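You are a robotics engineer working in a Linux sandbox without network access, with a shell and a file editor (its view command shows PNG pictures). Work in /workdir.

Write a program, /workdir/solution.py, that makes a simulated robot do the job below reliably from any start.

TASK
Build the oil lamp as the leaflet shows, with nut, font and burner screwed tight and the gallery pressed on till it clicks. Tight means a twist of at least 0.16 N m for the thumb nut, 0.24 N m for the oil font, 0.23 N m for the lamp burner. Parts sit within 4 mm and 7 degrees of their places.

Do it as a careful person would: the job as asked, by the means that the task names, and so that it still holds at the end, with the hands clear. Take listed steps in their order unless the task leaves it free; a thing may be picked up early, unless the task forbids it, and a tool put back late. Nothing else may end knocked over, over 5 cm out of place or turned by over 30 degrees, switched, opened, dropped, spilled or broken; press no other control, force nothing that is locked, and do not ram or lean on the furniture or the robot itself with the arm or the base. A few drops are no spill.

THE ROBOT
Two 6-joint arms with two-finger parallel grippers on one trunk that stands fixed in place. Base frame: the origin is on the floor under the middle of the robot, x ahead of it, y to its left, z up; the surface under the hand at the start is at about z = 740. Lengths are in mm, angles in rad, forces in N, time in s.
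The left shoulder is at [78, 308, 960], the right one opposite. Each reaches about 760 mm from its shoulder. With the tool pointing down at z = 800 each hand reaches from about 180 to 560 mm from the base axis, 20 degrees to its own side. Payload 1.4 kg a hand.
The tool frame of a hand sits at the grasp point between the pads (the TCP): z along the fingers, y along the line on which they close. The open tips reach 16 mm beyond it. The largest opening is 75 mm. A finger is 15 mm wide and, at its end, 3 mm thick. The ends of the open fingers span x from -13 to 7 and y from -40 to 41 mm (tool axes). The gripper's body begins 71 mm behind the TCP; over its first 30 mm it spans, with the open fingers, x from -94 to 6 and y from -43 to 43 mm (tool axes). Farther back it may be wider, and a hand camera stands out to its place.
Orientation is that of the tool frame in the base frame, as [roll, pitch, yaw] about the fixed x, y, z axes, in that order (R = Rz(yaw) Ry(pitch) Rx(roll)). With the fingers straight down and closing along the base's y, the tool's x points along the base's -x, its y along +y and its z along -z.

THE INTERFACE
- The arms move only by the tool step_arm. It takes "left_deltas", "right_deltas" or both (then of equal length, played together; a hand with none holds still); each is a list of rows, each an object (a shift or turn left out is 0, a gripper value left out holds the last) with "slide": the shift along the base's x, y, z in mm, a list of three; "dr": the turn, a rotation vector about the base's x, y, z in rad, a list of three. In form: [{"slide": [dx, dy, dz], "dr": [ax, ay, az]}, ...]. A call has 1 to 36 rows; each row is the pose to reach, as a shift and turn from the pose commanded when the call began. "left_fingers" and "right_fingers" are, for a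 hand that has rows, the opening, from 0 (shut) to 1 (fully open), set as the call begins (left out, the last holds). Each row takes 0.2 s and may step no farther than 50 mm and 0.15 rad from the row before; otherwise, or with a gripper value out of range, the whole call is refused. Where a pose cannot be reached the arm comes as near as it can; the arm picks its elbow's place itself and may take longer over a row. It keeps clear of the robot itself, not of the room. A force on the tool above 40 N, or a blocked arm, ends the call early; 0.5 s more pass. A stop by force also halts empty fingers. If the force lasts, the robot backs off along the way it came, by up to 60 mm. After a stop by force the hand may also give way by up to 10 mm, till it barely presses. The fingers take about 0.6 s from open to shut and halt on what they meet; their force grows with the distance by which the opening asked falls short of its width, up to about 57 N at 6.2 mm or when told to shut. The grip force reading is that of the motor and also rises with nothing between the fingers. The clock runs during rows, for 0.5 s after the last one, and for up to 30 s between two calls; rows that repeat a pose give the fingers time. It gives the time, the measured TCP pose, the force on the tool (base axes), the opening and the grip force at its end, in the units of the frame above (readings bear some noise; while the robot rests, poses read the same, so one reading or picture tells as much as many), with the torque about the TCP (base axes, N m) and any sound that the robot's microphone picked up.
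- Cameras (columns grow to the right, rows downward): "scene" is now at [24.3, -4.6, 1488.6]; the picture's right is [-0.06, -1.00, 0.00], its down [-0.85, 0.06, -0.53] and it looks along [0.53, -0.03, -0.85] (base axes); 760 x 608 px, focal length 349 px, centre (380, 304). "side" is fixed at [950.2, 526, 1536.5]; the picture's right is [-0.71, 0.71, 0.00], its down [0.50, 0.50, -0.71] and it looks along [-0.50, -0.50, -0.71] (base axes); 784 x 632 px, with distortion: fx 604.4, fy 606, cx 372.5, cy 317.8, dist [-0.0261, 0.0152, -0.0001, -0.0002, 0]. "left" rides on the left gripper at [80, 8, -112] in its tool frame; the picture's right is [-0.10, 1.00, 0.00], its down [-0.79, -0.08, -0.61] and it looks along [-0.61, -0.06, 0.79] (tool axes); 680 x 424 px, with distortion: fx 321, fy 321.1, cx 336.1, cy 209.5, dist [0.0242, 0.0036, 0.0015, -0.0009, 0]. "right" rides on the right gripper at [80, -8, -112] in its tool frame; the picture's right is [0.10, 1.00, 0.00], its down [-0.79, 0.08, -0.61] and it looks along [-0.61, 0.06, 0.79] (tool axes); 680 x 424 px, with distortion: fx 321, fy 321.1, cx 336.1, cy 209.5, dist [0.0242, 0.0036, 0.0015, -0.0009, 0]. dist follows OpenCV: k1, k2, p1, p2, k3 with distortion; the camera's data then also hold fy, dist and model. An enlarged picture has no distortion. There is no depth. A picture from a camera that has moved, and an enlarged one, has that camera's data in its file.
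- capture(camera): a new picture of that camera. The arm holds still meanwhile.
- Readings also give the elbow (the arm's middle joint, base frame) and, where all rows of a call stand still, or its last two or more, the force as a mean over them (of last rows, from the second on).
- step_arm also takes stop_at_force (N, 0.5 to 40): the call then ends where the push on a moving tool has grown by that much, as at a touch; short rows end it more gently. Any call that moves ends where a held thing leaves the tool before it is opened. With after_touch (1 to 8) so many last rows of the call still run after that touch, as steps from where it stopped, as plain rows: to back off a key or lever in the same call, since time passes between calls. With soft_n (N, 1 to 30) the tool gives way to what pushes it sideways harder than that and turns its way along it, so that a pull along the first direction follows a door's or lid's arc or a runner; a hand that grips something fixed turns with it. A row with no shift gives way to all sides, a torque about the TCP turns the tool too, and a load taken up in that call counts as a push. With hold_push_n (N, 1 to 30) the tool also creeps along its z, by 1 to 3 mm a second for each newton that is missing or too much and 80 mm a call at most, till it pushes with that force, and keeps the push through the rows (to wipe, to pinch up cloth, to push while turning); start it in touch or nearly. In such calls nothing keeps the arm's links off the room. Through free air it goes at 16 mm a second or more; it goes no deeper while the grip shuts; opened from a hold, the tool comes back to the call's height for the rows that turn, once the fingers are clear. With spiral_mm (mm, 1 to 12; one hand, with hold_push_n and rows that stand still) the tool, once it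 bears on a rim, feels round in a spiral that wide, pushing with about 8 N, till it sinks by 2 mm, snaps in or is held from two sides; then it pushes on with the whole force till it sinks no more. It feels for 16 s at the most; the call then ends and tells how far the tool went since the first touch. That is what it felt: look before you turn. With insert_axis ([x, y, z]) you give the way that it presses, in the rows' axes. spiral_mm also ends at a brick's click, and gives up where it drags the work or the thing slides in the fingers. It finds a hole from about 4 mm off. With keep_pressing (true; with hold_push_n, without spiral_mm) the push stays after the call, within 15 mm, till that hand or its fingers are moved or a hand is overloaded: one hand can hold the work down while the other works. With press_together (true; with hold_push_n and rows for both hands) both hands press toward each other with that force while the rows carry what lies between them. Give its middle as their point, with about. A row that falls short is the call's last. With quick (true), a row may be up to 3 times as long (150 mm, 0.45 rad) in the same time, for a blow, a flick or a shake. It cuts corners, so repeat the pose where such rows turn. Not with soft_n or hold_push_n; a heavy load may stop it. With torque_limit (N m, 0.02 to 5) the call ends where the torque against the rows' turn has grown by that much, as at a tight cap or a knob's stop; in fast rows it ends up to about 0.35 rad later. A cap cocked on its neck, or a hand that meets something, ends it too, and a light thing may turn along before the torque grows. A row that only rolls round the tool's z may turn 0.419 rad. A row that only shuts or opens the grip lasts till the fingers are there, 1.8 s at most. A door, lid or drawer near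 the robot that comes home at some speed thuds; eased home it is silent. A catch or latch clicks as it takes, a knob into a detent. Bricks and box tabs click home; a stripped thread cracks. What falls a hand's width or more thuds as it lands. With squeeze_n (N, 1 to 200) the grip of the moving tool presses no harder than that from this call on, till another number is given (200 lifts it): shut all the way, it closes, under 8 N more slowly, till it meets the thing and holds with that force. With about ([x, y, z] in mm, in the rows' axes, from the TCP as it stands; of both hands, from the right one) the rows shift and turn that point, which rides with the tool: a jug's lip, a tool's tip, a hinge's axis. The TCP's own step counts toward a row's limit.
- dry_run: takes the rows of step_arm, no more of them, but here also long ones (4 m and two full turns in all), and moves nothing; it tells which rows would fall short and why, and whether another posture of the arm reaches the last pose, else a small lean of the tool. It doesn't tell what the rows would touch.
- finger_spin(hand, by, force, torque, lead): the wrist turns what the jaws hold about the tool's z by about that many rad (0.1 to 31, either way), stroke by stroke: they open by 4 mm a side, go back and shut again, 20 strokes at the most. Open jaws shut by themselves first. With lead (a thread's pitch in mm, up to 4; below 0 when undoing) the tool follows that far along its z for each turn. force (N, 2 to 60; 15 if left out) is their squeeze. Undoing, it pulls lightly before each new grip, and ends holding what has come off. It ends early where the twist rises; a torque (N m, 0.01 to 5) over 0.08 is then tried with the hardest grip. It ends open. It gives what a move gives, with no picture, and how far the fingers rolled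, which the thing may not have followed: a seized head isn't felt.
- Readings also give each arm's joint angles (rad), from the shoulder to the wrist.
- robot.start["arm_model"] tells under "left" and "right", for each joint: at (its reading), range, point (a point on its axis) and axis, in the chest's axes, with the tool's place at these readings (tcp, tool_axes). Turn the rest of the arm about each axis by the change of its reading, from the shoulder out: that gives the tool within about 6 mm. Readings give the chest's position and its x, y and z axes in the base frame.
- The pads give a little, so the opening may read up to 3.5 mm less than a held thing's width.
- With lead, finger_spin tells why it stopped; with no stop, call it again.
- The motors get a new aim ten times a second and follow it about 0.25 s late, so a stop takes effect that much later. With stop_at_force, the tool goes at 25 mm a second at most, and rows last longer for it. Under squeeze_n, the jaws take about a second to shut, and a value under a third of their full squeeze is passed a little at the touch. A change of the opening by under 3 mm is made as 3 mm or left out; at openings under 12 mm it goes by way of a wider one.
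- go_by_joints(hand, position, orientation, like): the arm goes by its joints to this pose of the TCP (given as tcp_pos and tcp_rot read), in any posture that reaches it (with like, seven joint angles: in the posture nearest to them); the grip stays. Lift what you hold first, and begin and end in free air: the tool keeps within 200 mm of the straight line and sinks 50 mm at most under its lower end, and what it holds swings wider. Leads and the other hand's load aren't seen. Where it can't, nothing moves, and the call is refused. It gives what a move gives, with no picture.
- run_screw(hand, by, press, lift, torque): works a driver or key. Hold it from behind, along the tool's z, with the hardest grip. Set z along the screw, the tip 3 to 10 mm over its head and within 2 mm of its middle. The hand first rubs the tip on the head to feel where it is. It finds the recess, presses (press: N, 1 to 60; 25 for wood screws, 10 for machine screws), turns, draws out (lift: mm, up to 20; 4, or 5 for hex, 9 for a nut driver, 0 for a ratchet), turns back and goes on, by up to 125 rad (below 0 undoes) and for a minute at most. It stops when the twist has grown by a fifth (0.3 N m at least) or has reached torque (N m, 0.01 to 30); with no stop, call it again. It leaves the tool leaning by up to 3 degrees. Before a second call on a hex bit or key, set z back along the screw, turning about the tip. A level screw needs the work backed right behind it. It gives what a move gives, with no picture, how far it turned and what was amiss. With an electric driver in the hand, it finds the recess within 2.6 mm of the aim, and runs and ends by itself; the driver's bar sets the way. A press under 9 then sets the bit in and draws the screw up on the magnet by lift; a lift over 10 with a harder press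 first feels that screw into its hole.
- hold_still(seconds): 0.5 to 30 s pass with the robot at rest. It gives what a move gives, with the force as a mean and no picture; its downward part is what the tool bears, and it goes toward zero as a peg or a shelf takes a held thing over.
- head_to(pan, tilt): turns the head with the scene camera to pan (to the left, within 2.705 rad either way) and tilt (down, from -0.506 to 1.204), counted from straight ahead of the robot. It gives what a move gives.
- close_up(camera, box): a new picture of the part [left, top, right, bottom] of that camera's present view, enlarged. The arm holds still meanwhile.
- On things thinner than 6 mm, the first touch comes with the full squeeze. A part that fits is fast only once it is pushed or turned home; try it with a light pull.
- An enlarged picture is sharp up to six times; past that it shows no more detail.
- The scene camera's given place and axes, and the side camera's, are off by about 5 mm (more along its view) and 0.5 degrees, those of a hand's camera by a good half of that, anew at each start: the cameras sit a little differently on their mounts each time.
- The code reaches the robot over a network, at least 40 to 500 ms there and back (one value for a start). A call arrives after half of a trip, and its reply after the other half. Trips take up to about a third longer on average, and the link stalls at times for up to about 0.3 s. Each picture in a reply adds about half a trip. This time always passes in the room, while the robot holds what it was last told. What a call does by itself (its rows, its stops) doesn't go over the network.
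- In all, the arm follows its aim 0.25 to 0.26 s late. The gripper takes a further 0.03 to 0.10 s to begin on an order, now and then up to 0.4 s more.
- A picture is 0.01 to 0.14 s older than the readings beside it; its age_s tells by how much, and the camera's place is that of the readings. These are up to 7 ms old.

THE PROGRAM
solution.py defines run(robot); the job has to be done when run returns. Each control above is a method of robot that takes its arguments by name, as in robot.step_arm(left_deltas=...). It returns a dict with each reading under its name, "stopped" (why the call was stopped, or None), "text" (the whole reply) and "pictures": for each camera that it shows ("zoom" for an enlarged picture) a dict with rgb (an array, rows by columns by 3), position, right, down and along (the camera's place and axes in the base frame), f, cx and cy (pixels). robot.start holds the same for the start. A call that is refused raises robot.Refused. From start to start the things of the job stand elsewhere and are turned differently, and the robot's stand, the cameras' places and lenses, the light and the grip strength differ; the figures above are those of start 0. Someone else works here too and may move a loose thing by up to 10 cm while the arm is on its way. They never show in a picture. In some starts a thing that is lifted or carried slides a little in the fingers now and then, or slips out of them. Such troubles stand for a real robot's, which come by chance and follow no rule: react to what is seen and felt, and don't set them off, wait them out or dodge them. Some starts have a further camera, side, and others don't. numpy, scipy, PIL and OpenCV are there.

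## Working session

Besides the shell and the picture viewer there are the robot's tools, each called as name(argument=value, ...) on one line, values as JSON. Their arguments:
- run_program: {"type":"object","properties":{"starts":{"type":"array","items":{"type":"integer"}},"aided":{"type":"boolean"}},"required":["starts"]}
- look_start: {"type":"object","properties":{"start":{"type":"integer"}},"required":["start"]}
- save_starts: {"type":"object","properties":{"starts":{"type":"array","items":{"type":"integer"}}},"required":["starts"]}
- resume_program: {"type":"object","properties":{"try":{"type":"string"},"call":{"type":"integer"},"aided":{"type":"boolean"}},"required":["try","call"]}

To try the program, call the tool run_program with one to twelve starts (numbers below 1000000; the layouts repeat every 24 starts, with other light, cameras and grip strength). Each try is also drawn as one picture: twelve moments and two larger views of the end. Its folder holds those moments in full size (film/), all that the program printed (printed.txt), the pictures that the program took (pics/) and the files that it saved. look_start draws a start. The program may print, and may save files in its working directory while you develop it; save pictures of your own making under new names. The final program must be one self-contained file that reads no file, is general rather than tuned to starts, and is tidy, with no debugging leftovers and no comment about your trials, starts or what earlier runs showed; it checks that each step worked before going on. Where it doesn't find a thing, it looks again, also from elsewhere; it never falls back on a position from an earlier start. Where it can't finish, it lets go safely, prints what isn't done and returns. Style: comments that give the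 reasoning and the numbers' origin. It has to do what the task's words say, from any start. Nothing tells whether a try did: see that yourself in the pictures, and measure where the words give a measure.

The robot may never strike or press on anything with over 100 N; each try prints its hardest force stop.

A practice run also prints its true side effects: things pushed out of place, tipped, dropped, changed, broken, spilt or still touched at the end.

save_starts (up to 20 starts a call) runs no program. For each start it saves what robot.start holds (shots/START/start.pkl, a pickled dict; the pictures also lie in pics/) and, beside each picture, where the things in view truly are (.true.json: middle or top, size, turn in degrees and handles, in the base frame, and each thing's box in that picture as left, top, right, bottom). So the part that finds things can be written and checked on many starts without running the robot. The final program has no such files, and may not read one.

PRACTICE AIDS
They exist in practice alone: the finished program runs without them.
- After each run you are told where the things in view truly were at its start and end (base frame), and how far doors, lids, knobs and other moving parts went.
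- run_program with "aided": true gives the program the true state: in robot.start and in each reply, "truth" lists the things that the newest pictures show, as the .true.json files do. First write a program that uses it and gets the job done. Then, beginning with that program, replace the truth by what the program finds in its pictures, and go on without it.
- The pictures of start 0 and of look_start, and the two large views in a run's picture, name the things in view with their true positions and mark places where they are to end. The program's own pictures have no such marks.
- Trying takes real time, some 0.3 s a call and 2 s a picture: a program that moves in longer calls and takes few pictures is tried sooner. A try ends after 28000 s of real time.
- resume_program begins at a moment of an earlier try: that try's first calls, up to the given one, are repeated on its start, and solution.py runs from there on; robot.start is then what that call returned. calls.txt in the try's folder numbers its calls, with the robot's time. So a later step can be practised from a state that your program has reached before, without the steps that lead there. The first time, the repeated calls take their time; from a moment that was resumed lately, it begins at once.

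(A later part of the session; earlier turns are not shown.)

View /workdir/runs/002_start0/film.png

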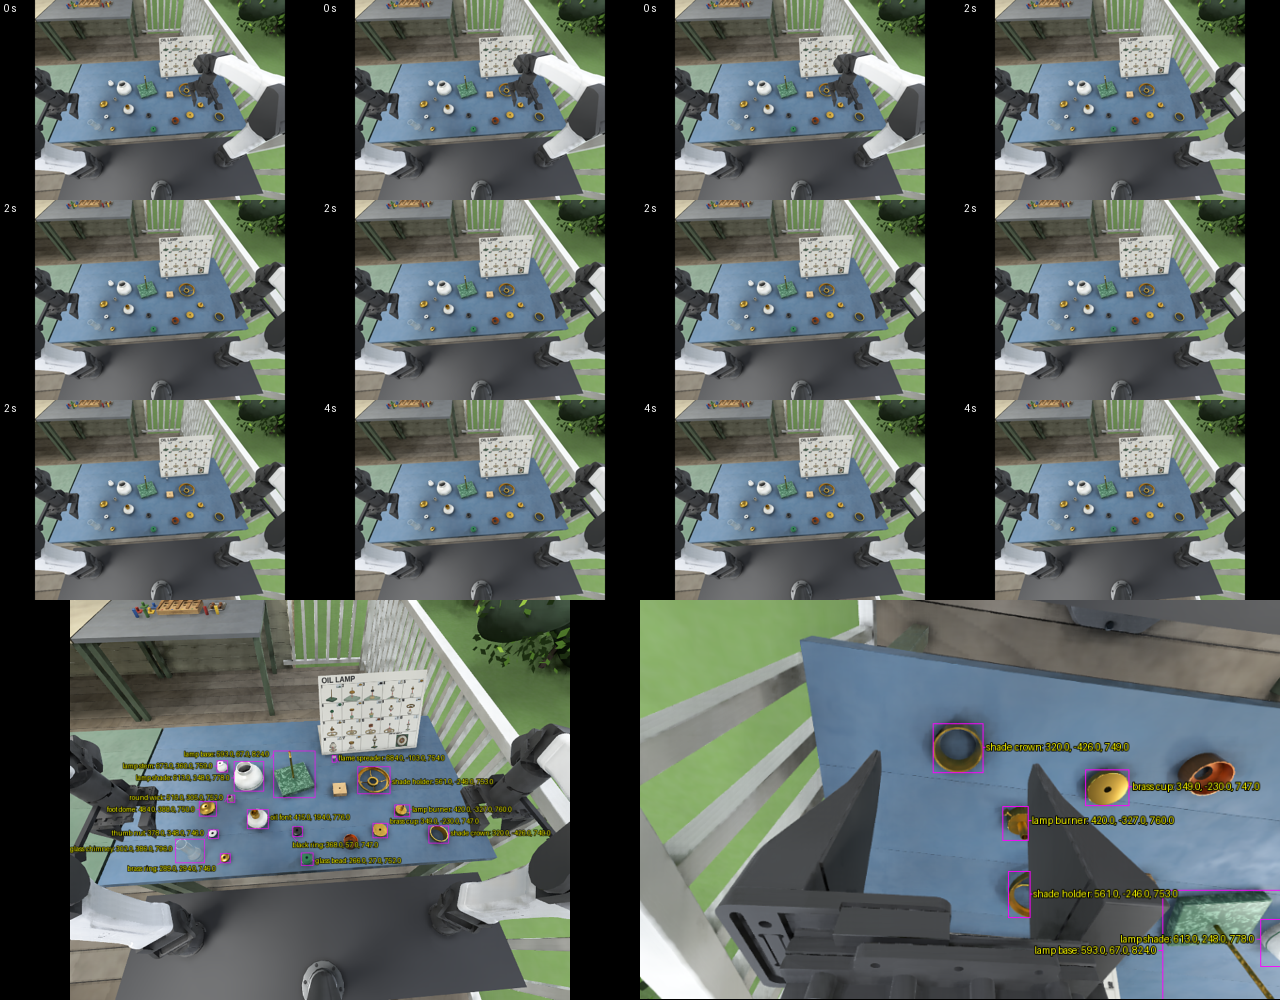

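View /workdir/runs/002_start0/pics/003_zoom.png

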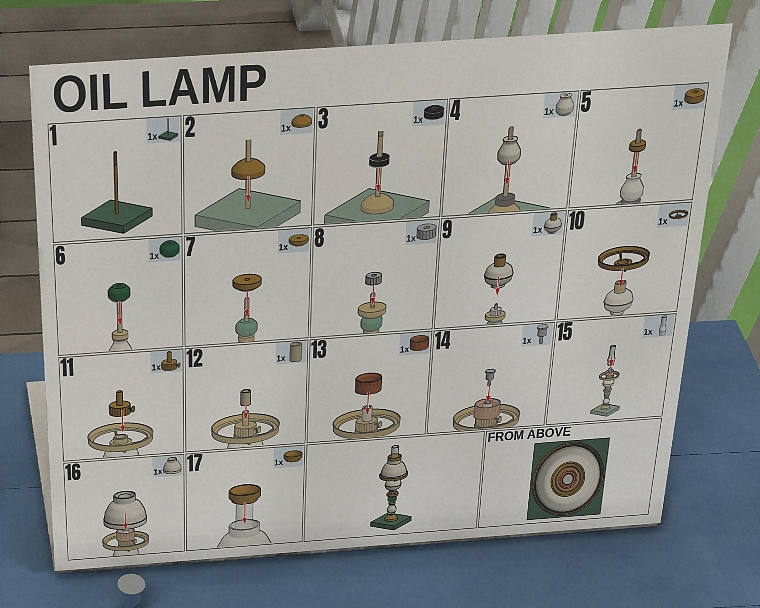

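View /workdir/runs/002_start0/pics/004_zoom.png

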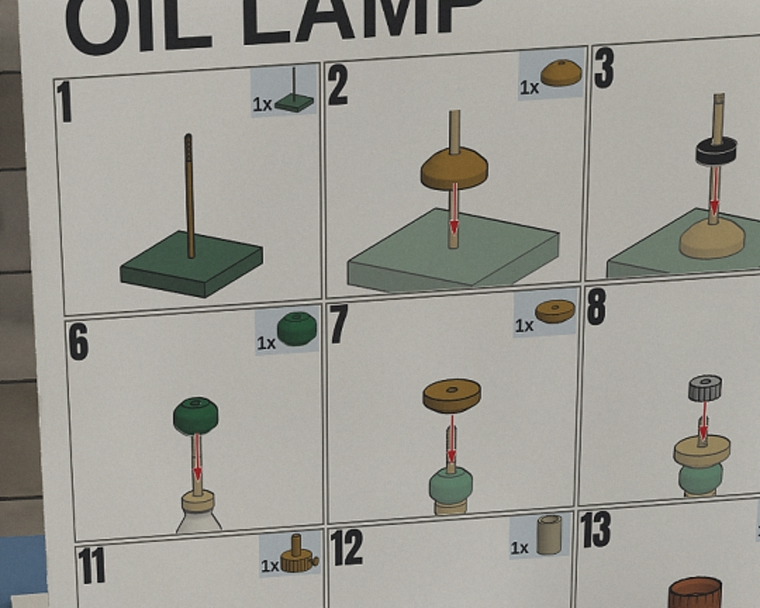

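```bash
cd /workdir; python3 -c "
from PIL import Image
ims=[Image.open(f'runs/002_start0/pics/00{i}_zoom.png') for i in (4,5,6,7)]
o=Image.new('RGB',(1520,1216))
for i,im in enumerate(ims): o.paste(im,((i%2)*760,(i//2)*608))
o.save('pics/leaf0.png')
for g in range(3):
  o=Image.new('RGB',(1520,1216))
  for i in range(4): o.paste(Image.open(f'shots/{g*4+i}/pics/000_scene.png'),((i%2)*760,(i//2)*608))
  o.save(f'pics/sc{g}.png')
"
python3 - <<'EOF'
import json,pickle,glob
for s in range(12):
    d=pickle.load(open(f'/workdir/shots/{s}/start.pkl','rb'))
    T={}
    for f in glob.glob(f'/workdir/shots/{s}/pics/*.true.json'):
        for t in json.load(open(f))['things']: T[t['name']]=t
    print(s, list(d['pictures']), d['left_tcp_pos'], d['right_tcp_pos'], d['chest position'], d['head pan, tilt'])
    print('   ', '; '.join(f"{n} {[int(x) for x in t['centre']]} {[int(x) for x in t['size']]} t{t['tilt']}" for n,t in sorted(T.items())))
print(d['arm_model'])
print(d.keys())
EOF
```

```text
0 ['scene', 'right', 'left', 'side'] [284.9, 429.1, 961.4] [316.5, -236.2, 962.7] [-0.2, 0.0, 960.0] [-0.065, 1.018]
    black ring [368, 57, 747] [34, 32, 14] t0; brass cup [349, -230, 747] [50, 48, 15] t0; brass ring [289, 294, 746] [28, 27, 12] t0; flame spreader [684, -103, 754] [18, 18, 28] t0; foot dome [484, 388, 750] [56, 53, 20] t0; glass bead [266, 27, 752] [38, 36, 24] t0; glass chimney [302, 386, 796] [46, 46, 112] t0; lamp base [593, 67, 824] [130, 130, 168] t0; lamp burner [420, -327, 760] [51, 40, 41] t0; lamp shade [613, 248, 778] [114, 114, 76] t0; lamp stem [673, 360, 759] [40, 38, 38] t0; oil font [415, 194, 776] [72, 72, 72] t0; round wick [516, 305, 752] [18, 17, 24] t0; shade crown [320, -426, 749] [59, 58, 19] t0; shade holder [561, -246, 753] [126, 126, 26] t0; thumb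 nut [378, 348, 746] [28, 27, 12] t0
1 ['scene', 'right', 'left', 'side'] [318.6, 96.5, 961.7] [292.3, -162.2, 1026.7] [0.0, 0.1, 959.9] [-0.035, 1.047]
    black ring [274, -213, 747] [34, 32, 14] t0; brass cup [358, -161, 747] [50, 48, 15] t0; brass ring [270, 334, 746] [28, 27, 12] t0; flame spreader [610, 42, 754] [18, 18, 28] t0; foot dome [392, 341, 750] [56, 53, 20] t0; glass bead [410, -399, 752] [38, 36, 24] t0; glass chimney [299, 63, 796] [46, 46, 112] t0; lamp base [466, 24, 824] [130, 130, 168] t0; lamp burner [397, -304, 760] [51, 40, 41] t0; lamp shade [694, 222, 778] [114, 114, 76] t0; lamp stem [487, 357, 759] [40, 38, 38] t0; oil font [440, 158, 776] [72, 72, 72] t0; round wick [440, 231, 752] [18, 17, 24] t0; shade crown [451, -103, 749] [59, 58, 19] t0; shade holder [579, -234, 753] [126, 126, 26] t0; thumb nut [671, 398, 746] [28, 27, 12] t0
2 ['scene', 'right', 'left', 'side'] [351.1, 182.8, 962.0] [260.7, -82.0, 1021.4] [0.0, 0.1, 959.9] [0.18, 1.018]
    black ring [603, -79, 747] [34, 32, 14] t0; brass cup [414, -2, 747] [50, 48, 15] t0; brass ring [495, 502, 746] [28, 27, 12] t0; flame spreader [535, 56, 754] [18, 18, 28] t0; foot dome [391, 219, 750] [56, 53, 20] t0; glass bead [355, -74, 752] [38, 36, 24] t0; glass chimney [678, 100, 796] [46, 46, 112] t0; lamp base [545, 199, 824] [130, 130, 168] t0; lamp burner [484, -53, 760] [51, 40, 41] t0; lamp shade [617, 408, 778] [114, 114, 76] t0; lamp stem [372, 373, 759] [40, 38, 38] t0; oil font [376, 94, 776] [72, 72, 72] t0; round wick [352, 438, 752] [18, 17, 24] t0; shade crown [306, -226, 749] [59, 58, 19] t0; shade holder [621, -240, 753] [126, 126, 26] t0; thumb nut [436, 467, 746] [28, 27, 12] t0
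3 ['scene', 'right', 'left', 'side'] [327.6, 219.5, 961.7] [267.1, -56.4, 962.7] [0.1, -0.0, 960.0] [0.236, 0.997]
    black ring [608, 201, 747] [34, 32, 14] t0; brass cup [636, 126, 747] [50, 48, 15] t0; brass ring [540, 461, 746] [28, 27, 12] t0; flame spreader [538, -20, 754] [18, 18, 28] t0; foot dome [341, 260, 750] [56, 53, 20] t0; glass bead [551, 312, 752] [38, 36, 24] t0; glass chimney [515, 399, 796] [46, 46, 112] t0; lamp base [411, 117, 824] [130, 130, 168] t0; lamp burner [415, -39, 760] [51, 40, 41] t0; lamp shade [673, 452, 778] [114, 114, 76] t0; lamp stem [423, 603, 759] [40, 38, 38] t0; oil font [685, 289, 776] [72, 72, 72] t0; round wick [395, 500, 752] [18, 17, 24] t0; shade crown [418, -243, 749] [59, 58, 19] t0; shade holder [583, -171, 753] [126, 126, 26] t0; thumb nut [444, 234, 746] [28, 27, 12] t0
4 ['scene', 'right', 'left', 'side'] [296.5, 261.0, 962.0] [271.8, -18.7, 962.2] [-0.1, -0.1, 959.9] [0.171, 1.009]
    black ring [614, -63, 747] [34, 32, 14] t0; brass cup [290, 203, 747] [50, 48, 15] t0; brass ring [280, 77, 746] [28, 27, 12] t0; flame spreader [693, 116, 754] [18, 18, 28] t0; foot dome [381, 343, 750] [56, 53, 20] t0; glass bead [480, 252, 752] [38, 36, 24] t0; glass chimney [521, 379, 796] [46, 46, 112] t0; lamp base [541, 111, 824] [130, 130, 168] t0; lamp burner [372, 70, 760] [51, 40, 41] t0; lamp shade [670, 494, 778] [114, 114, 76] t0; lamp stem [362, 509, 759] [40, 38, 38] t0; oil font [568, 254, 776] [72, 72, 72] t0; round wick [437, 395, 752] [18, 17, 24] t0; shade crown [317, -280, 749] [59, 58, 19] t0; shade holder [589, -193, 753] [126, 126, 26] t0; thumb nut [367, 169, 746] [28, 27, 12] t0
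5 ['scene', 'right', 'left', 'side'] [241.6, 487.9, 961.3] [260.1, -85.3, 1019.2] [0.1, -0.1, 960.1] [0.311, 1.077]
    black ring [277, 23, 747] [34, 32, 14] t0; brass cup [243, -72, 747] [50, 48, 15] t0; brass ring [388, 394, 746] [28, 27, 12] t0; flame spreader [449, -140, 754] [18, 18, 28] t0; foot dome [289, 373, 750] [56, 53, 20] t0; glass bead [353, 22, 752] [38, 36, 24] t0; glass chimney [267, 479, 796] [46, 46, 112] t0; lamp base [394, 198, 824] [130, 130, 168] t0; lamp burner [334, -48, 760] [51, 40, 41] t0; lamp shade [652, 465, 778] [114, 114, 76] t0; lamp stem [251, 228, 759] [40, 38, 38] t0; oil font [587, 188, 776] [72, 72, 72] t0; round wick [336, 577, 752] [18, 17, 24] t0; shade crown [421, -62, 749] [59, 58, 19] t0; shade holder [547, -111, 753] [126, 126, 26] t0; thumb nut [356, 508, 746] [28, 27, 12] t0
6 ['scene', 'right', 'left', 'side'] [360.6, 265.1, 960.4] [271.8, -4.9, 960.7] [0.1, -0.1, 959.9] [0.19, 1.021]
    black ring [339, -140, 747] [34, 32, 14] t0; brass cup [344, 78, 747] [50, 48, 15] t0; brass ring [380, 265, 746] [28, 27, 12] t0; flame spreader [583, 335, 754] [18, 18, 28] t0; foot dome [304, 341, 750] [56, 53, 20] t0; glass bead [320, -22, 752] [38, 36, 24] t0; glass chimney [309, 194, 796] [46, 46, 112] t0; lamp base [480, 140, 824] [130, 130, 168] t0; lamp burner [619, 170, 760] [51, 40, 41] t0; lamp shade [575, 491, 778] [114, 114, 76] t0; lamp stem [443, 444, 759] [40, 38, 38] t0; oil font [483, 338, 776] [72, 72, 72] t0; round wick [640, 275, 752] [18, 17, 24] t0; shade crown [370, -227, 749] [59, 58, 19] t0; shade holder [567, -172, 753] [126, 126, 26] t0; thumb nut [320, 430, 746] [28, 27, 12] t0
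7 ['scene', 'right', 'left', 'side'] [272.8, 449.3, 1009.9] [301.6, -143.7, 962.5] [-0.0, -0.1, 960.1] [0.01, 1.021]
    black ring [416, -121, 747] [34, 32, 14] t0; brass cup [444, -257, 747] [50, 48, 15] t0; brass ring [490, 59, 746] [28, 27, 12] t0; flame spreader [548, -48, 754] [18, 18, 28] t0; foot dome [635, 221, 750] [56, 53, 20] t0; glass bead [345, -6, 752] [38, 36, 24] t0; glass chimney [450, 202, 796] [46, 46, 112] t0; lamp base [628, 58, 824] [130, 130, 168] t0; lamp burner [484, -48, 760] [51, 40, 41] t0; lamp shade [716, 370, 778] [114, 114, 76] t0; lamp stem [584, 348, 759] [40, 38, 38] t0; oil font [335, 82, 776] [72, 72, 72] t0; round wick [501, 149, 752] [18, 17, 24] t0; shade crown [347, -342, 749] [59, 58, 19] t0; shade holder [596, -303, 753] [126, 126, 26] t0; thumb nut [391, 321, 746] [28, 27, 12] t0
8 ['scene', 'right', 'left', 'side'] [350.9, 184.0, 962.1] [310.3, -129.2, 964.6] [-0.0, 0.1, 960.1] [-0.042, 1.042]
    black ring [319, -160, 747] [34, 32, 14] t0; brass cup [549, -20, 747] [50, 48, 15] t0; brass ring [274, -69, 746] [28, 27, 12] t0; flame spreader [627, -77, 754] [18, 18, 28] t0; foot dome [630, 107, 750] [56, 53, 20] t0; glass bead [326, -446, 752] [38, 36, 24] t0; glass chimney [308, 59, 796] [46, 46, 112] t0; lamp base [426, 9, 824] [130, 130, 168] t0; lamp burner [638, -15, 760] [51, 40, 41] t0; lamp shade [691, 288, 778] [114, 114, 76] t0; lamp stem [475, 401, 759] [40, 38, 38] t0; oil font [484, 177, 776] [72, 72, 72] t0; round wick [310, 319, 752] [18, 17, 24] t0; shade crown [453, -174, 749] [59, 58, 19] t0; shade holder [598, -326, 753] [126, 126, 26] t0; thumb nut [344, 138, 746] [28, 27, 12] t0
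9 ['scene', 'right', 'left', 'side'] [351.4, 180.5, 961.9] [263.9, -458.1, 960.7] [0.1, -0.3, 960.0] [0.248, 0.983]
    black ring [641, -197, 747] [34, 32, 14] t0; brass cup [396, -183, 747] [50, 48, 15] t0; brass ring [442, 160, 746] [28, 27, 12] t0; flame spreader [527, 57, 754] [18, 18, 28] t0; foot dome [574, 147, 750] [56, 53, 20] t0; glass bead [475, -94, 752] [38, 36, 24] t0; glass chimney [425, 474, 796] [46, 46, 112] t0; lamp base [710, 98, 824] [130, 130, 168] t0; lamp burner [396, 53, 760] [51, 40, 41] t0; lamp shade [659, 324, 778] [114, 114, 76] t0; lamp stem [504, 143, 759] [40, 38, 38] t0; oil font [524, 357, 776] [72, 72, 72] t0; round wick [480, 239, 752] [18, 17, 24] t0; shade crown [738, -183, 749] [59, 58, 19] t0; shade holder [648, -346, 753] [126, 126, 26] t0; thumb nut [644, 445, 746] [28, 27, 12] t0
10 ['scene', 'right', 'left', 'side'] [344.2, 193.7, 961.5] [321.4, -91.1, 961.7] [-0.1, -0.0, 960.0] [0.222, 0.939]
    black ring [587, -6, 747] [34, 32, 14] t0; brass cup [526, 86, 747] [50, 48, 15] t0; brass ring [325, 423, 746] [28, 27, 12] t0; flame spreader [437, 235, 754] [18, 18, 28] t0; foot dome [327, 287, 750] [56, 53, 20] t0; glass bead [263, -265, 752] [38, 36, 24] t0; glass chimney [557, 228, 796] [46, 46, 112] t0; lamp base [372, 123, 824] [130, 130, 168] t0; lamp burner [422, -320, 760] [51, 40, 41] t0; lamp shade [621, 353, 778] [114, 114, 76] t0; lamp stem [245, 316, 759] [40, 38, 38] t0; oil font [495, 326, 776] [72, 72, 72] t0; round wick [428, 399, 752] [18, 17, 24] t0; shade crown [342, -88, 749] [59, 58, 19] t0; shade holder [530, -188, 753] [126, 126, 26] t0; thumb nut [520, 459, 746] [28, 27, 12] t0
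11 ['scene', 'right', 'left', 'side'] [281.0, 182.6, 1020.9] [267.0, -57.6, 993.1] [-0.1, 0.2, 959.9] [-0.038, 1.052]
    black ring [385, -180, 747] [34, 32, 14] t0; brass cup [386, 208, 747] [50, 48, 15] t0; brass ring [461, 300, 746] [28, 27, 12] t0; flame spreader [247, -48, 754] [18, 18, 28] t0; foot dome [297, 212, 750] [56, 53, 20] t0; glass bead [305, -126, 752] [38, 36, 24] t0; glass chimney [372, 31, 796] [46, 46, 112] t0; lamp base [478, 40, 824] [130, 130, 168] t0; lamp burner [358, -38, 760] [51, 40, 41] t0; lamp shade [569, 281, 778] [114, 114, 76] t0; lamp stem [314, 322, 759] [40, 38, 38] t0; oil font [617, 26, 776] [72, 72, 72] t0; round wick [551, 144, 752] [18, 17, 24] t0; shade crown [494, -204, 749] [59, 58, 19] t0; shade holder [567, -358, 753] [126, 126, 26] t0; thumb nut [506, 416, 746] [28, 27, 12] t0
{'left': {'at': [0.4201, 0.07592, 0.0, 1.58319, 1.48039, 1.57499, 0.41993], 'range': [[-2.58309, 3.01942], [-1.53589, 2.05949], [0.0, 0.0], [0.03491, 3.05433], [-1.53589, 1.53589], [0.03491, 3.10669], [-2.05949, 2.05949]], 'point': [[60.0, 300.0, -40.9], [78.3, 291.8, 0.0], [78.3, 291.8, 0.0], [96.5, 283.7, 263.2], [324.2, 181.9, 301.4], [360.4, 165.8, 227.5], [324.5, 182.0, 192.1]], 'axis': [[0.0, 0.0, -1.0], [0.4079, 0.913, 0.0], [0.0, 0.0, 0.0], [0.4079, 0.913, 0.0], [0.4079, 0.913, 0.0], [0.913, -0.4079, 0.0021], [-0.0036, -0.003, 1.0]], 'slides': [False, False, False, False, False, False, False], 'tcp': [280.9, 182.4, 60.9], 'tool_axes': [[-1.0, 0.0003, -0.0036], [0.0003, 1.0, 0.003], [0.0036, 0.003, -1.0]]}, 'right': {'at': [0.76882, 0.30369, 0.0, 1.42227, 1.42122, 1.57324, 0.77004], 'range': [[-2.58309, 3.01942], [-1.53589, 2.05949], [0.0, 0.0], [0.03491, 3.05433], [-1.53589, 1.53589], [0.03491, 3.10669], [-2.05949, 2.05949]], 'point': [[60.0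, -300.0, -40.9], [74.4, -286.1, 0.0], [74.4, -286.1, 0.0], [131.1, -231.2, 251.9], [311.7, -56.4, 273.3], [339.9, -29.3, 199.1], [311.4, -56.9, 164.0]], 'axis': [[0.0, 0.0, 1.0], [-0.6953, 0.7187, 0.0], [0.0, 0.0, 0.0], [-0.6953, 0.7187, 0.0], [-0.6953, 0.7187, 0.0], [-0.7187, -0.6953, 0.0056], [-0.0023, -0.0057, -1.0]], 'slides': [False, False, False, False, False, False, False], 'tcp': [267.1, -57.6, 33.1], 'tool_axes': [[-1.0, 0.0012, 0.0023], [0.0012, 1.0, -0.0057], [-0.0023, -0.0057, -1.0]]}}
dict_keys(['stopped', 'text', 'time_s', 'left_tcp_pos', 'left_tcp_rot', 'left_force', 'left_ft_torque', 'left_grip_width', 'left_grasp_force', 'left_joint angles', 'left_elbow', 'right_tcp_pos', 'right_tcp_rot', 'right_force', 'right_ft_torque', 'right_grip_width', 'right_grasp_force', 'right_joint angles', 'right_elbow', 'chest position', 'chest axes', 'head pan, tilt', 'pictures', 'arm_model'])
```

View /workdir/pics/leaf0.png

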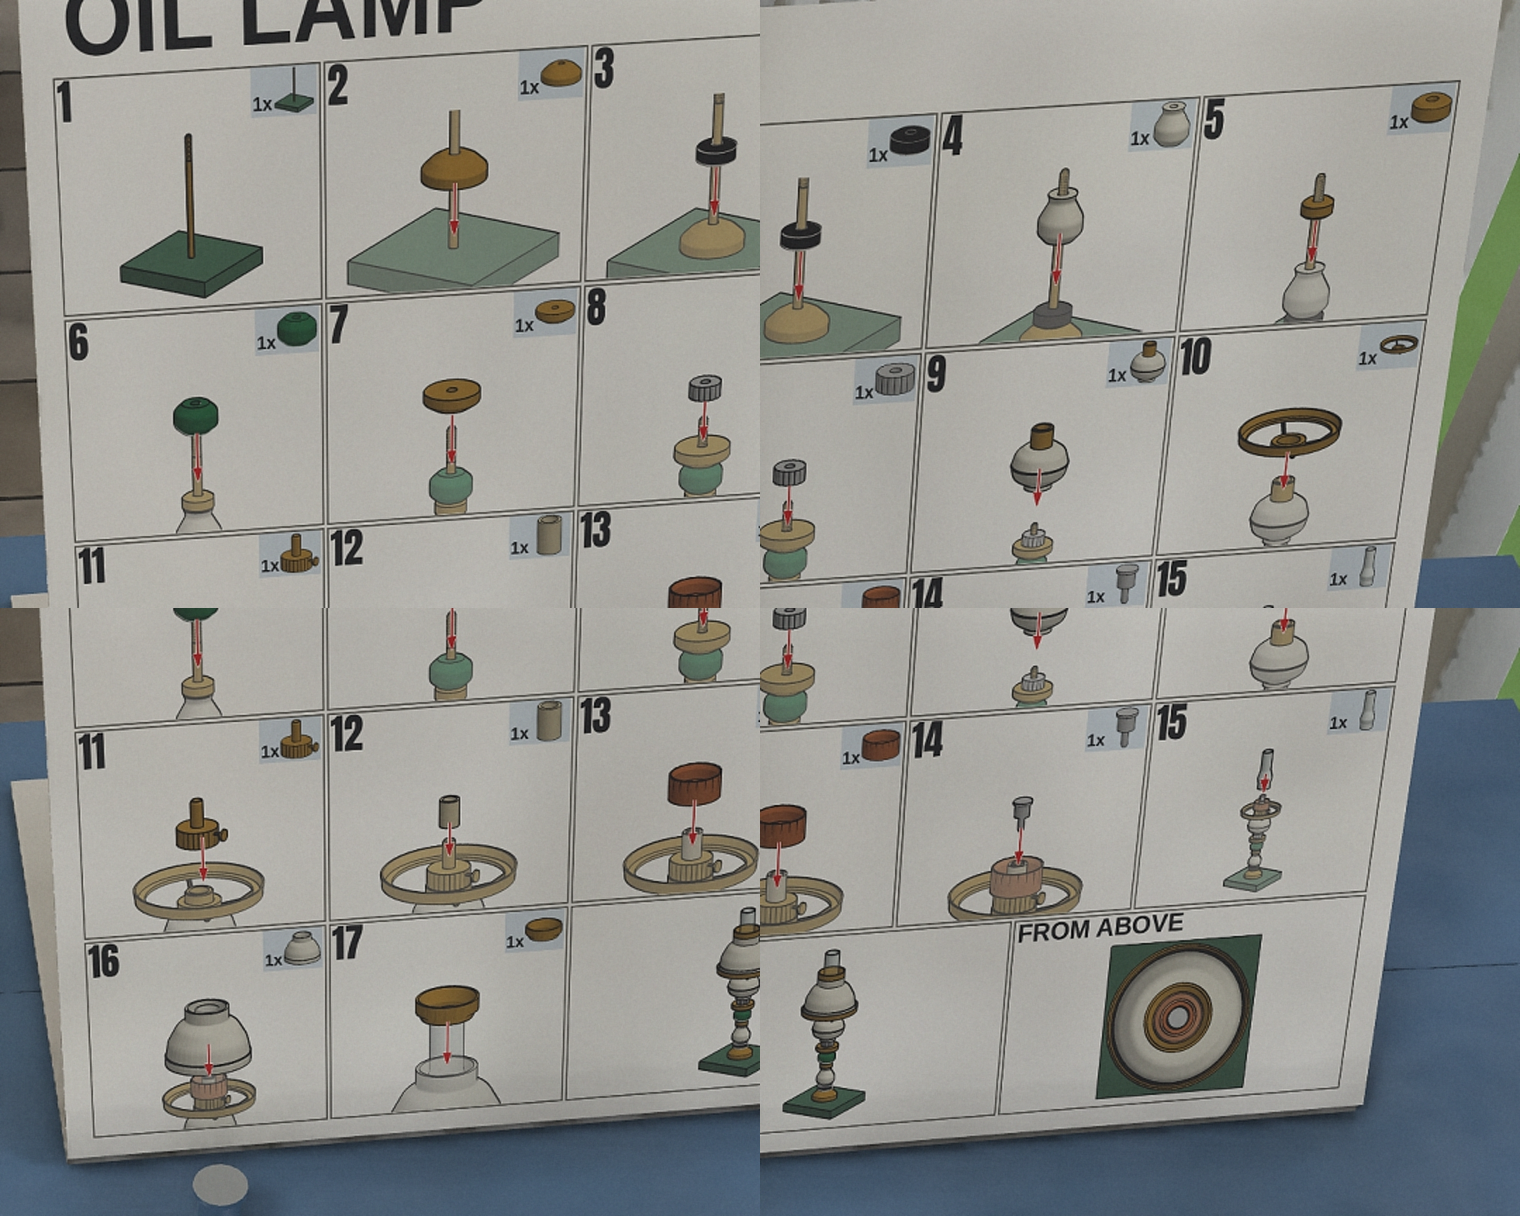

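View /workdir/pics/sc0.png

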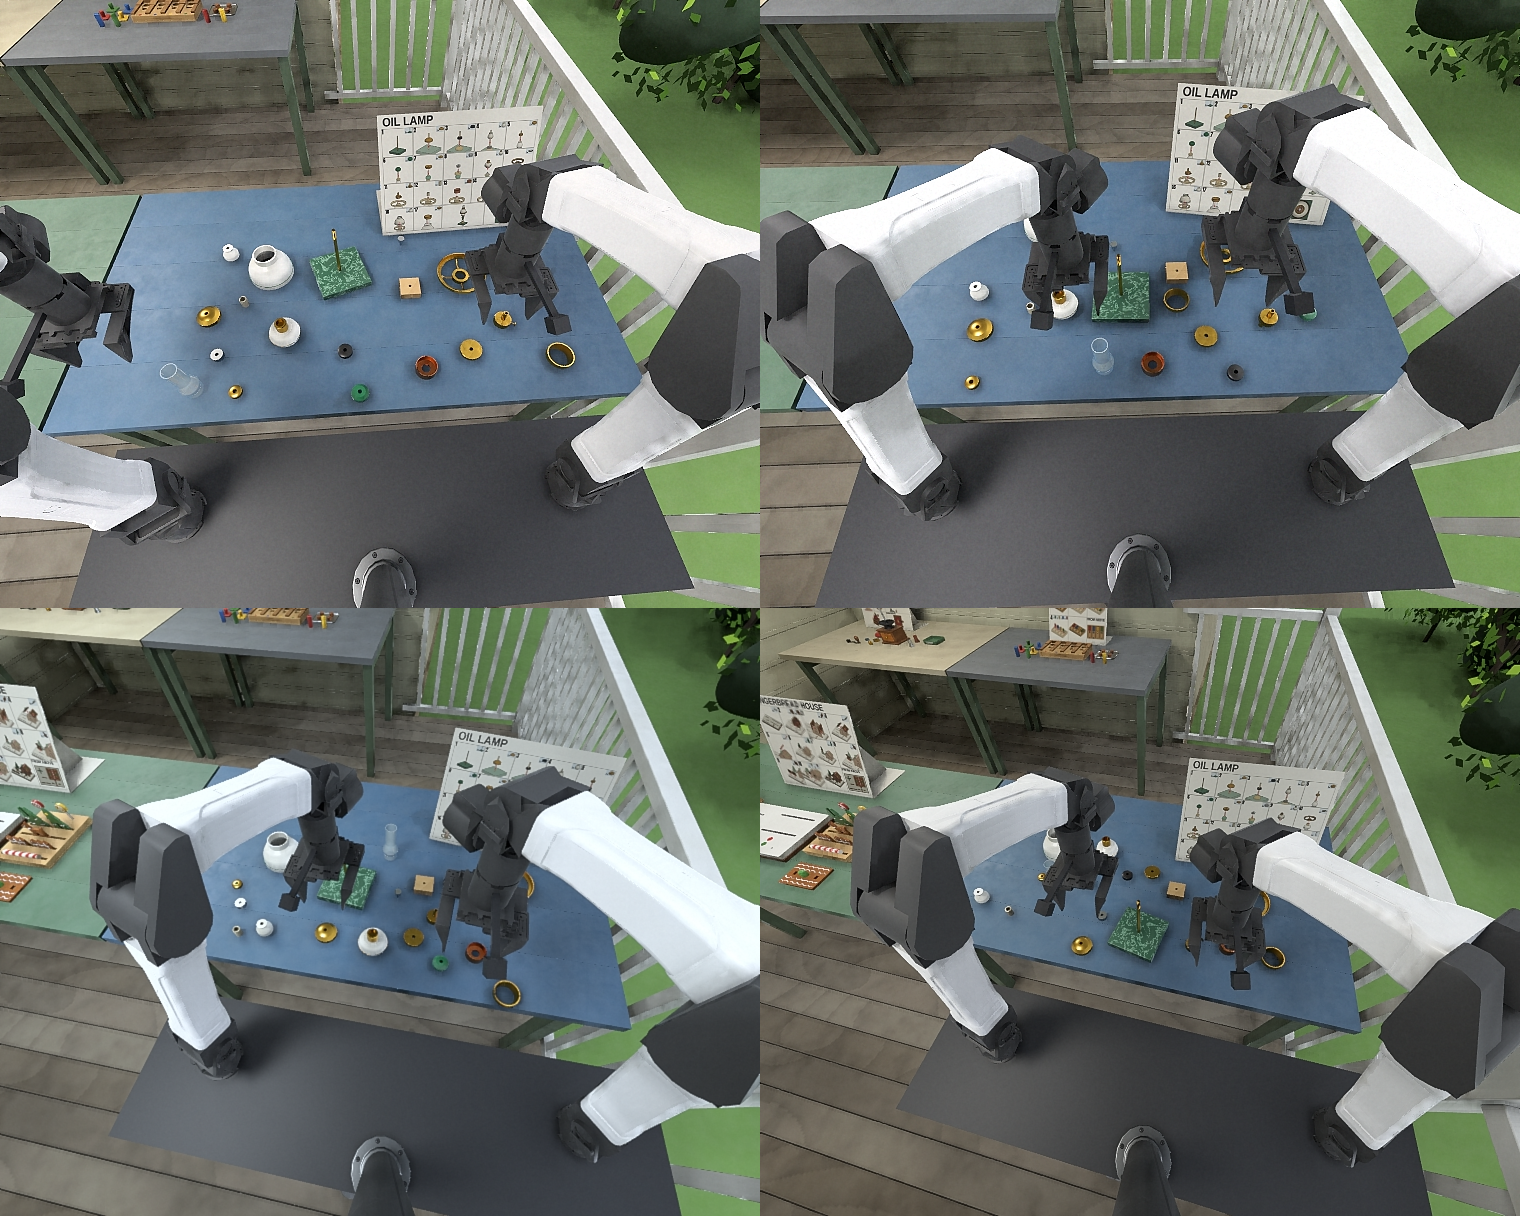

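```bash
cd /workdir; cat > solution.py <<'EOF'
import pickle, os, sys, time, numpy as np
def run(robot):
    s = robot.start
    print(os.getcwd(), os.listdir('.'), os.path.exists('/workdir/shots'), __file__ if '__file__' in globals() else None)
    r = robot.step_arm(right_deltas=[{"slide":[-10*i,-30*i,0]} for i in range(1,9)])
    r = robot.capture(camera='scene')
    c = r['pictures']['scene']
    things = {t['name']:t['centre'] for t in r['truth']}
    things['gallery']=[325,-120,750]; things['block']=[520,-115,750]
    for n,p in things.items():
        d=np.array(p)-c['position']; z=d@c['along']
        u=c['cx']+c['f']*(d@c['right'])/z; v=c['cy']+c['f']*(d@c['down'])/z
        t0=time.time()
        q=robot.close_up(camera='scene', box=[u-63,v-50,u+63,v+50])
        z=q['pictures']['zoom']
        print(n,z['f'],z['cx'],z['cy'],u,v,q['text'],time.time()-t0)
    pickle.dump(things,open('things.pkl','wb'))
EOF
```

```text
(no output)
```

run_program(starts=[0])

```text
start 0: the program crashed; ended at 3 s after 2 calls; force stops 0; side effects: none; picture: runs/003_start0/film.png
truly, at the start (base frame, mm): lamp base middle [593.0, 67.0, 824.0], turned -72.0 degrees; foot dome middle [484.0, 388.0, 750.0], turned -5.0 degrees; black ring middle [368.0, 57.0, 747.0], turned 159.0 degrees; lamp stem middle [673.0, 360.0, 759.0], turned -79.0 degrees; brass ring middle [289.0, 294.0, 746.0], turned 173.0 degrees; glass bead middle [266.0, 27.0, 752.0], turned 69.0 degrees; brass cup middle [349.0, -230.0, 747.0], turned -121.0 degrees; shade holder middle [561.0, -246.0, 753.0], turned 46.0 degrees; round wick middle [516.0, 305.0, 752.0], turned -45.0 degrees; flame spreader middle [684.0, -103.0, 754.0], turned 172.0 degrees; glass chimney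 middle [302.0, 386.0, 796.0], turned -102.0 degrees; lamp shade middle [613.0, 248.0, 778.0], turned 103.0 degrees; shade crown middle [320.0, -426.0, 749.0], turned 124.0 degrees; thumb nut middle [378.0, 348.0, 746.0], turned 137.0 degrees; oil font middle [415.0, 194.0, 776.0], turned -20.0 degrees; lamp burner middle [420.0, -327.0, 760.0], turned -121.0 degrees
truly, at the end (base frame, mm): lamp base middle [593.0, 67.0, 824.0], turned -72.0 degrees; foot dome middle [484.0, 388.0, 750.0], turned -5.0 degrees; black ring middle [368.0, 57.0, 747.0], turned 159.0 degrees; lamp stem middle [673.0, 360.0, 759.0], turned -79.0 degrees; brass ring middle [289.0, 294.0, 746.0], turned 173.0 degrees; glass bead middle [266.0, 27.0, 752.0], turned 69.0 degrees; brass cup middle [349.0, -230.0, 747.0], turned -121.0 degrees; shade holder middle [561.0, -246.0, 753.0], turned 46.0 degrees; round wick middle [516.0, 305.0, 752.0], turned -45.0 degrees; flame spreader middle [684.0, -103.0, 754.0], turned 172.0 degrees; glass chimney middle [302.0, 386.0, 796.0], turned -102.0 degrees; lamp shade middle [613.0, 248.0, 778.0], turned 103.0 degrees; shade crown middle [320.0, -426.0, 749.0], turned 124.0 degrees; thumb nut middle [378.0, 348.0, 746.0], turned 137.0 degrees; oil font middle [415.0, 194.0, 776.0], turned -20.0 degrees; lamp burner middle [420.0, -327.0, 760.0], turned -121.0 degrees
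/workdir/runs/003_start0 ['.link', 'solution.py', 'printed.txt', 'pics'] True solution.py
Traceback (most recent call last):
  File "solution.py", line 8, in run
    things = {t['name']:t['centre'] for t in r['truth']}
                                             ~^^^^^^^^^
KeyError: 'truth'
```

run_program(starts=[0], aided=true)

```text
start 0: the program ran to its end; ended at 7 s after 20 calls; force stops 0; side effects: none; picture: runs/004_start0/film.png
truly, at the start (base frame, mm): lamp base middle [593.0, 67.0, 824.0], turned -72.0 degrees; foot dome middle [484.0, 388.0, 750.0], turned -5.0 degrees; black ring middle [368.0, 57.0, 747.0], turned 159.0 degrees; lamp stem middle [673.0, 360.0, 759.0], turned -79.0 degrees; brass ring middle [289.0, 294.0, 746.0], turned 173.0 degrees; glass bead middle [266.0, 27.0, 752.0], turned 69.0 degrees; brass cup middle [349.0, -230.0, 747.0], turned -121.0 degrees; shade holder middle [561.0, -246.0, 753.0], turned 46.0 degrees; round wick middle [516.0, 305.0, 752.0], turned -45.0 degrees; flame spreader middle [684.0, -103.0, 754.0], turned 172.0 degrees; glass chimney middle [302.0, 386.0, 796.0], turned -102.0 degrees; lamp shade middle [613.0, 248.0, 778.0], turned 103.0 degrees; shade crown middle [320.0, -426.0, 749.0], turned 124.0 degrees; thumb nut middle [378.0, 348.0, 746.0], turned 137.0 degrees; oil font middle [415.0, 194.0, 776.0], turned -20.0 degrees; lamp burner middle [420.0, -327.0, 760.0], turned -121.0 degrees
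truly, at the end (base frame, mm): lamp base middle [593.0, 67.0, 824.0], turned -72.0 degrees; foot dome middle [484.0, 388.0, 750.0], turned -5.0 degrees; black ring middle [368.0, 57.0, 747.0], turned 159.0 degrees; lamp stem middle [673.0, 360.0, 759.0], turned -79.0 degrees; brass ring middle [289.0, 294.0, 746.0], turned 173.0 degrees; glass bead middle [266.0, 27.0, 752.0], turned 69.0 degrees; brass cup middle [349.0, -230.0, 747.0], turned -121.0 degrees; shade holder middle [561.0, -246.0, 753.0], turned 46.0 degrees; round wick middle [516.0, 305.0, 752.0], turned -45.0 degrees; flame spreader middle [684.0, -103.0, 754.0], turned 172.0 degrees; glass chimney middle [302.0, 386.0, 796.0], turned -102.0 degrees; lamp shade middle [613.0, 248.0, 778.0], turned 103.0 degrees; shade crown middle [320.0, -426.0, 749.0], turned 124.0 degrees; thumb nut middle [378.0, 348.0, 746.0], turned 137.0 degrees; oil font middle [415.0, 194.0, 776.0], turned -20.0 degrees; lamp burner middle [420.0, -327.0, 760.0], turned -121.0 degrees
/workdir/runs/004_start0 ['.link', 'solution.py', 'printed.txt', 'pics'] True solution.py
lamp base 2106.4 644.8 619.5 336.13753774342575 251.69071540810893 6.03 times; it has an f, cx and cy of its own 0.8302633762359619
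foot dome 2106.4 1416.9 254.5 208.0829840511303 312.1700770169786 6.03 times; it has an f, cx and cy of its own 0.7713029384613037
black ring 2106.4 597.7 38.6 343.8829779019589 347.972948756765 6.03 times; it has an f, cx and cy of its own 0.8141043186187744
lamp stem 2106.4 1281.1 629.7 230.6418854766468 250.02449754799304 6.03 times; it has an f, cx and cy of its own 0.8652467727661133
brass ring 2106.4 1252.8 -201.5 235.2937864574087 387.7957218186491 6.03 times; it has an f, cx and cy of its own 0.983320951461792
glass bead 2106.4 512.1 -211.7 358.1130080805587 389.48850200407395 6.03 times; it has an f, cx and cy of its own 0.6995806694030762
brass cup 2106.4 -151.4 38.0 468.05734761508626 348.14324492109637 6.03 times; it has an f, cx and cy of its own 0.7188806533813477
shade holder 2106.4 -94.7 492.2 458.65701628742994 272.83911536466974 6.03 times; it has an f, cx and cy of its own 0.7221267223358154
round wick 2106.4 1200.9 334.8 243.87369929917222 298.9122207969573 6.03 times; it has an f, cx and cy of its own 0.8363993167877197
flame spreader 2106.4 260.0 690.6 399.9174447276319 239.93986257316533 6.03 times; it has an f, cx and cy of its own 0.9302375316619873
glass chimney 2106.4 1570.1 -134.5 182.6670819427449 376.678494580049 6.03 times; it has an f, cx and cy of its own 0.8388030529022217
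lamp shade 2106.4 1055.6 564.6 268.0351996755342 260.82867726407585 6.03 times; it has an f, cx and cy of its own 0.8852066993713379
shade crown 2106.4 -678.6 0.6 555.540150552905 354.3066410791865 6.03 times; it has an f, cx and cy of its own 0.8273453712463379
thumb nut 2106.4 1360.2 16.3 217.49823785100634 351.65645837438365 6.03 times; it has an f, cx and cy of its own 0.868790864944458
oil font 2106.4 965.1 161.7 283.0048676056971 327.5534916188164 6.03 times; it has an f, cx and cy of its own 0.834890604019165
lamp burner 2106.4 -364.3 229.2 503.3671083791239 316.42402317417583 6.03 times; it has an f, cx and cy of its own 1.053410530090332
gallery 2106.4 124.9 -35.0 422.32170462222814 360.17462081299914 6.03 times; it has an f, cx and cy of its own 0.763439416885376
block 2106.4 195.4 393.9 410.58907649458826 289.0728041742871 6.03 times; it has an f, cx and cy of its own 0.850996732711792
```

```bash
cd /workdir; python3 - <<'EOF'
from PIL import Image
import glob
fs=sorted(glob.glob('runs/004_start0/pics/*zoom.png'))
big=[0,7,10,11]
o=Image.new('RGB',(1500,1200))
k=0
for i,f in enumerate(fs):
    im=Image.open(f)
    s=440 if i==0 else (340 if i in big else (240 if i in (12,14,1,17) else 160))
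    c=im.crop((380-s//2,304-s//2+(30 if i==0 else 0),380+s//2,304+s//2+(30 if i==0 else 0))).resize((300,300),Image.LANCZOS)
    o.paste(c,((i%5)*300,(i//5)*300))
o.save('pics/parts.png')
EOF
```

```text
(no output)
```

View /workdir/pics/parts.png

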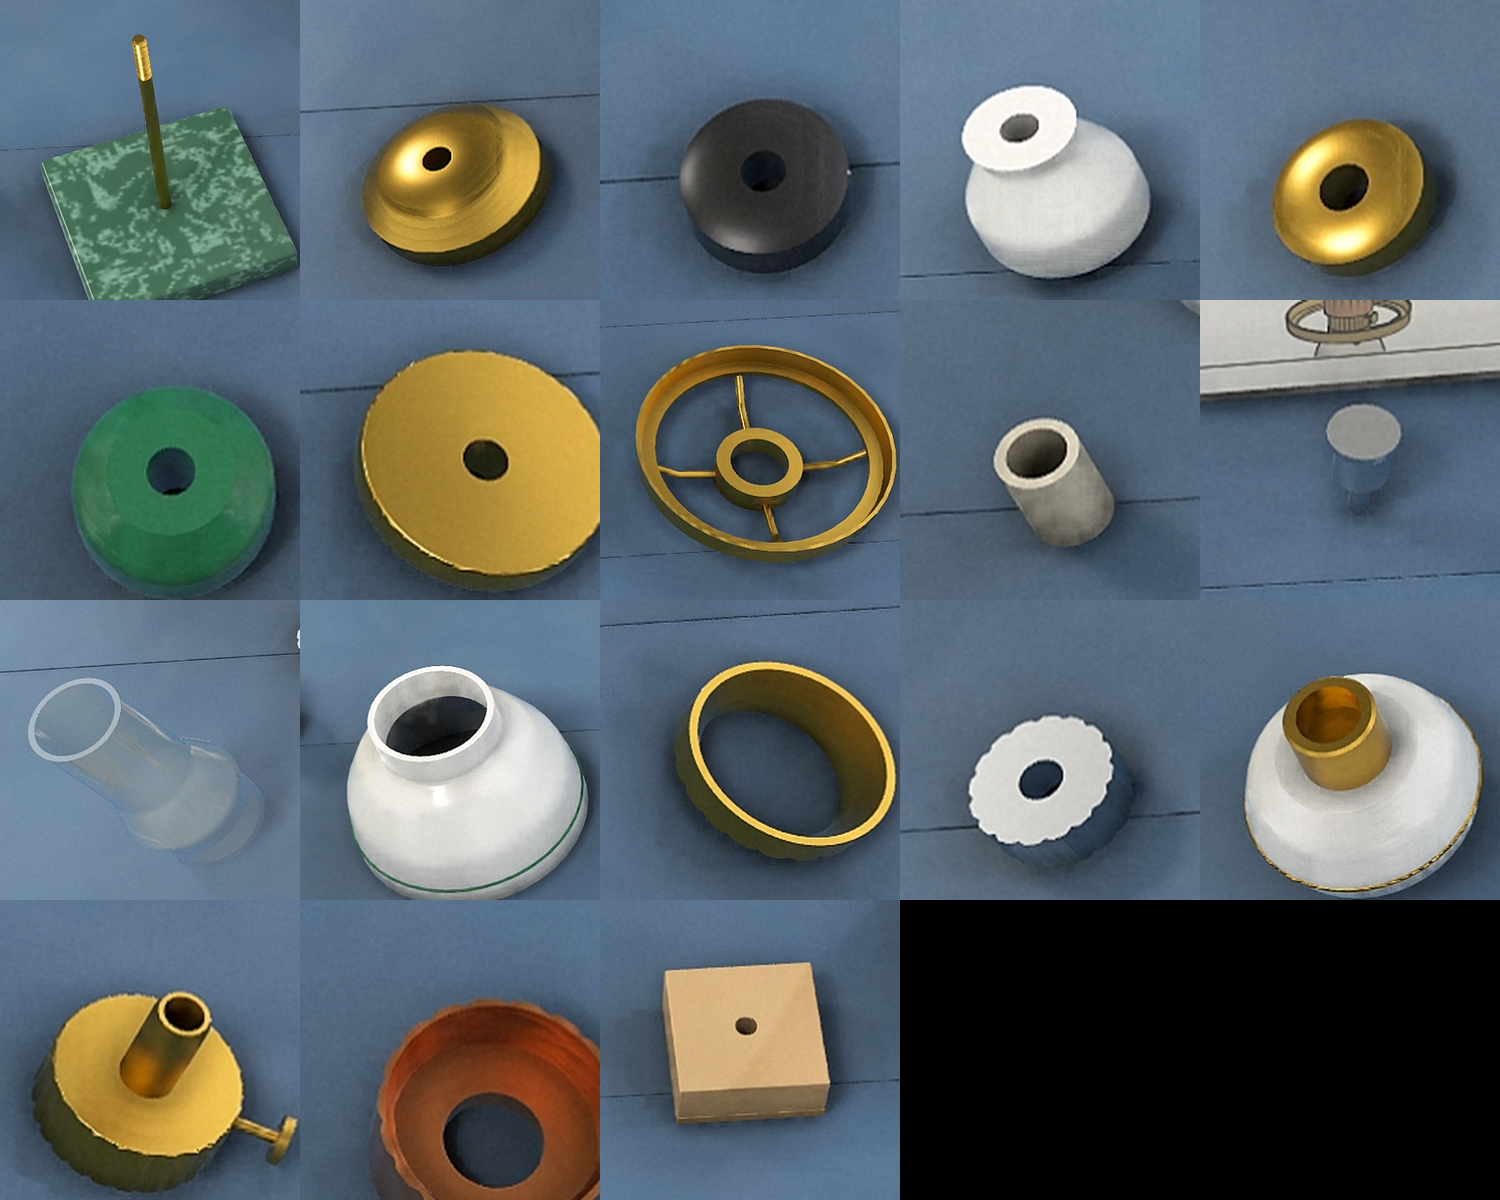

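```bash
mkdir -p /workdir/dev; cd /workdir; cat > dev/e0.py <<'EOF'
import json,pickle,glob,numpy as np,cv2
from scipy.spatial.transform import Rotation as Ro
from scipy.optimize import least_squares
np.set_printoptions(precision=2,suppress=True,linewidth=160)
for s in range(12):
    d=pickle.load(open(f'/workdir/shots/{s}/start.pkl','rb'))
    for cam in ('scene','left','right'):
        c=d['pictures'][cam]
        T=json.load(open(f'/workdir/shots/{s}/pics/000_{cam}.true.json'))['things']
        H,W=c['rgb'].shape[:2]
        T=[t for t in T if t['name'] not in('lamp base','lamp burner','glass chimney','lamp shade','oil font') and t['box'][0]>1 and t['box'][1]>1 and t['box'][2]<W-2 and t['box'][3]<H-2]
        if len(T)<4: continue
        P=np.array([t['centre'] for t in T]); U=np.array([[(t['box'][0]+t['box'][2])/2,(t['box'][1]+t['box'][3])/2] for t in T])
        R0=np.array([c['right'],c['down'],c['along']]).T; p0=np.array(c['position'])
        def res(x):
            R=Ro.from_rotvec(x[:3]).as_matrix()@R0; q=(P-p0-x[3:])@R
            K=np.array([[c['f'],0,c['cx']],[0,c.get('fy',c['f']),c['cy']],[0,0,1]])
            u=cv2.projectPoints(q,np.zeros(3),np.zeros(3),K,np.array(c.get('dist',[0]*5),float))[0][:,0]
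            return np.r_[(u-U).ravel(),x[3:]*0.05]
        o=least_squares(res,np.zeros(6),loss='soft_l1')
        print(s,cam,len(T),'raw',np.abs(res(np.zeros(6))).max().round(1),'rot deg',np.degrees(o.x[:3]),'t',o.x[3:],'med',np.median(np.abs(o.fun)).round(2),c['f'],c['cx'],c['cy'], c.get('dist'))
for s in range(3):
    d=pickle.load(open(f'/workdir/shots/{s}/start.pkl','rb'))
    for h in ('left','right'):
        c=d['pictures'][h]; Rt=Ro.from_euler('xyz',d[h+'_tcp_rot']).as_matrix()
        m=d['arm_model'][h]; Rt2=np.array(m['tool_axes']).T
        print(h,Rt2.T@(c['position']-np.array(d[h+'_tcp_pos'])),(Rt2.T@np.array([c['right'],c['down'],c['along']]).T).T.round(4).tolist(), np.array(m['tcp'])+d['chest position']-d[h+'_tcp_pos'],np.array(m['at'])-d[h+'_joint angles'])
EOF
python3 dev/e0.py
```

```text
0 scene 11 raw 4.8 rot deg [ 0.6  -0.05 -0.16] t [ 9.19 -3.24 -5.82] med 0.27 349.2 380.0 304.0 NoneTraceback (most recent call last):
  File "/workdir/dev/e0.py", line 11, in <module>
    T=[t for t in T if t['name'] not in('lamp base','lamp burner','glass chimney','lamp shade','oil font') and t['box'][0]>1 and t['box'][1]>1 and t['box'][2]<W-2 and t['box'][3]<H-2]
                                                                                                               ~^^^^^^^
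KeyError: 'box'
```

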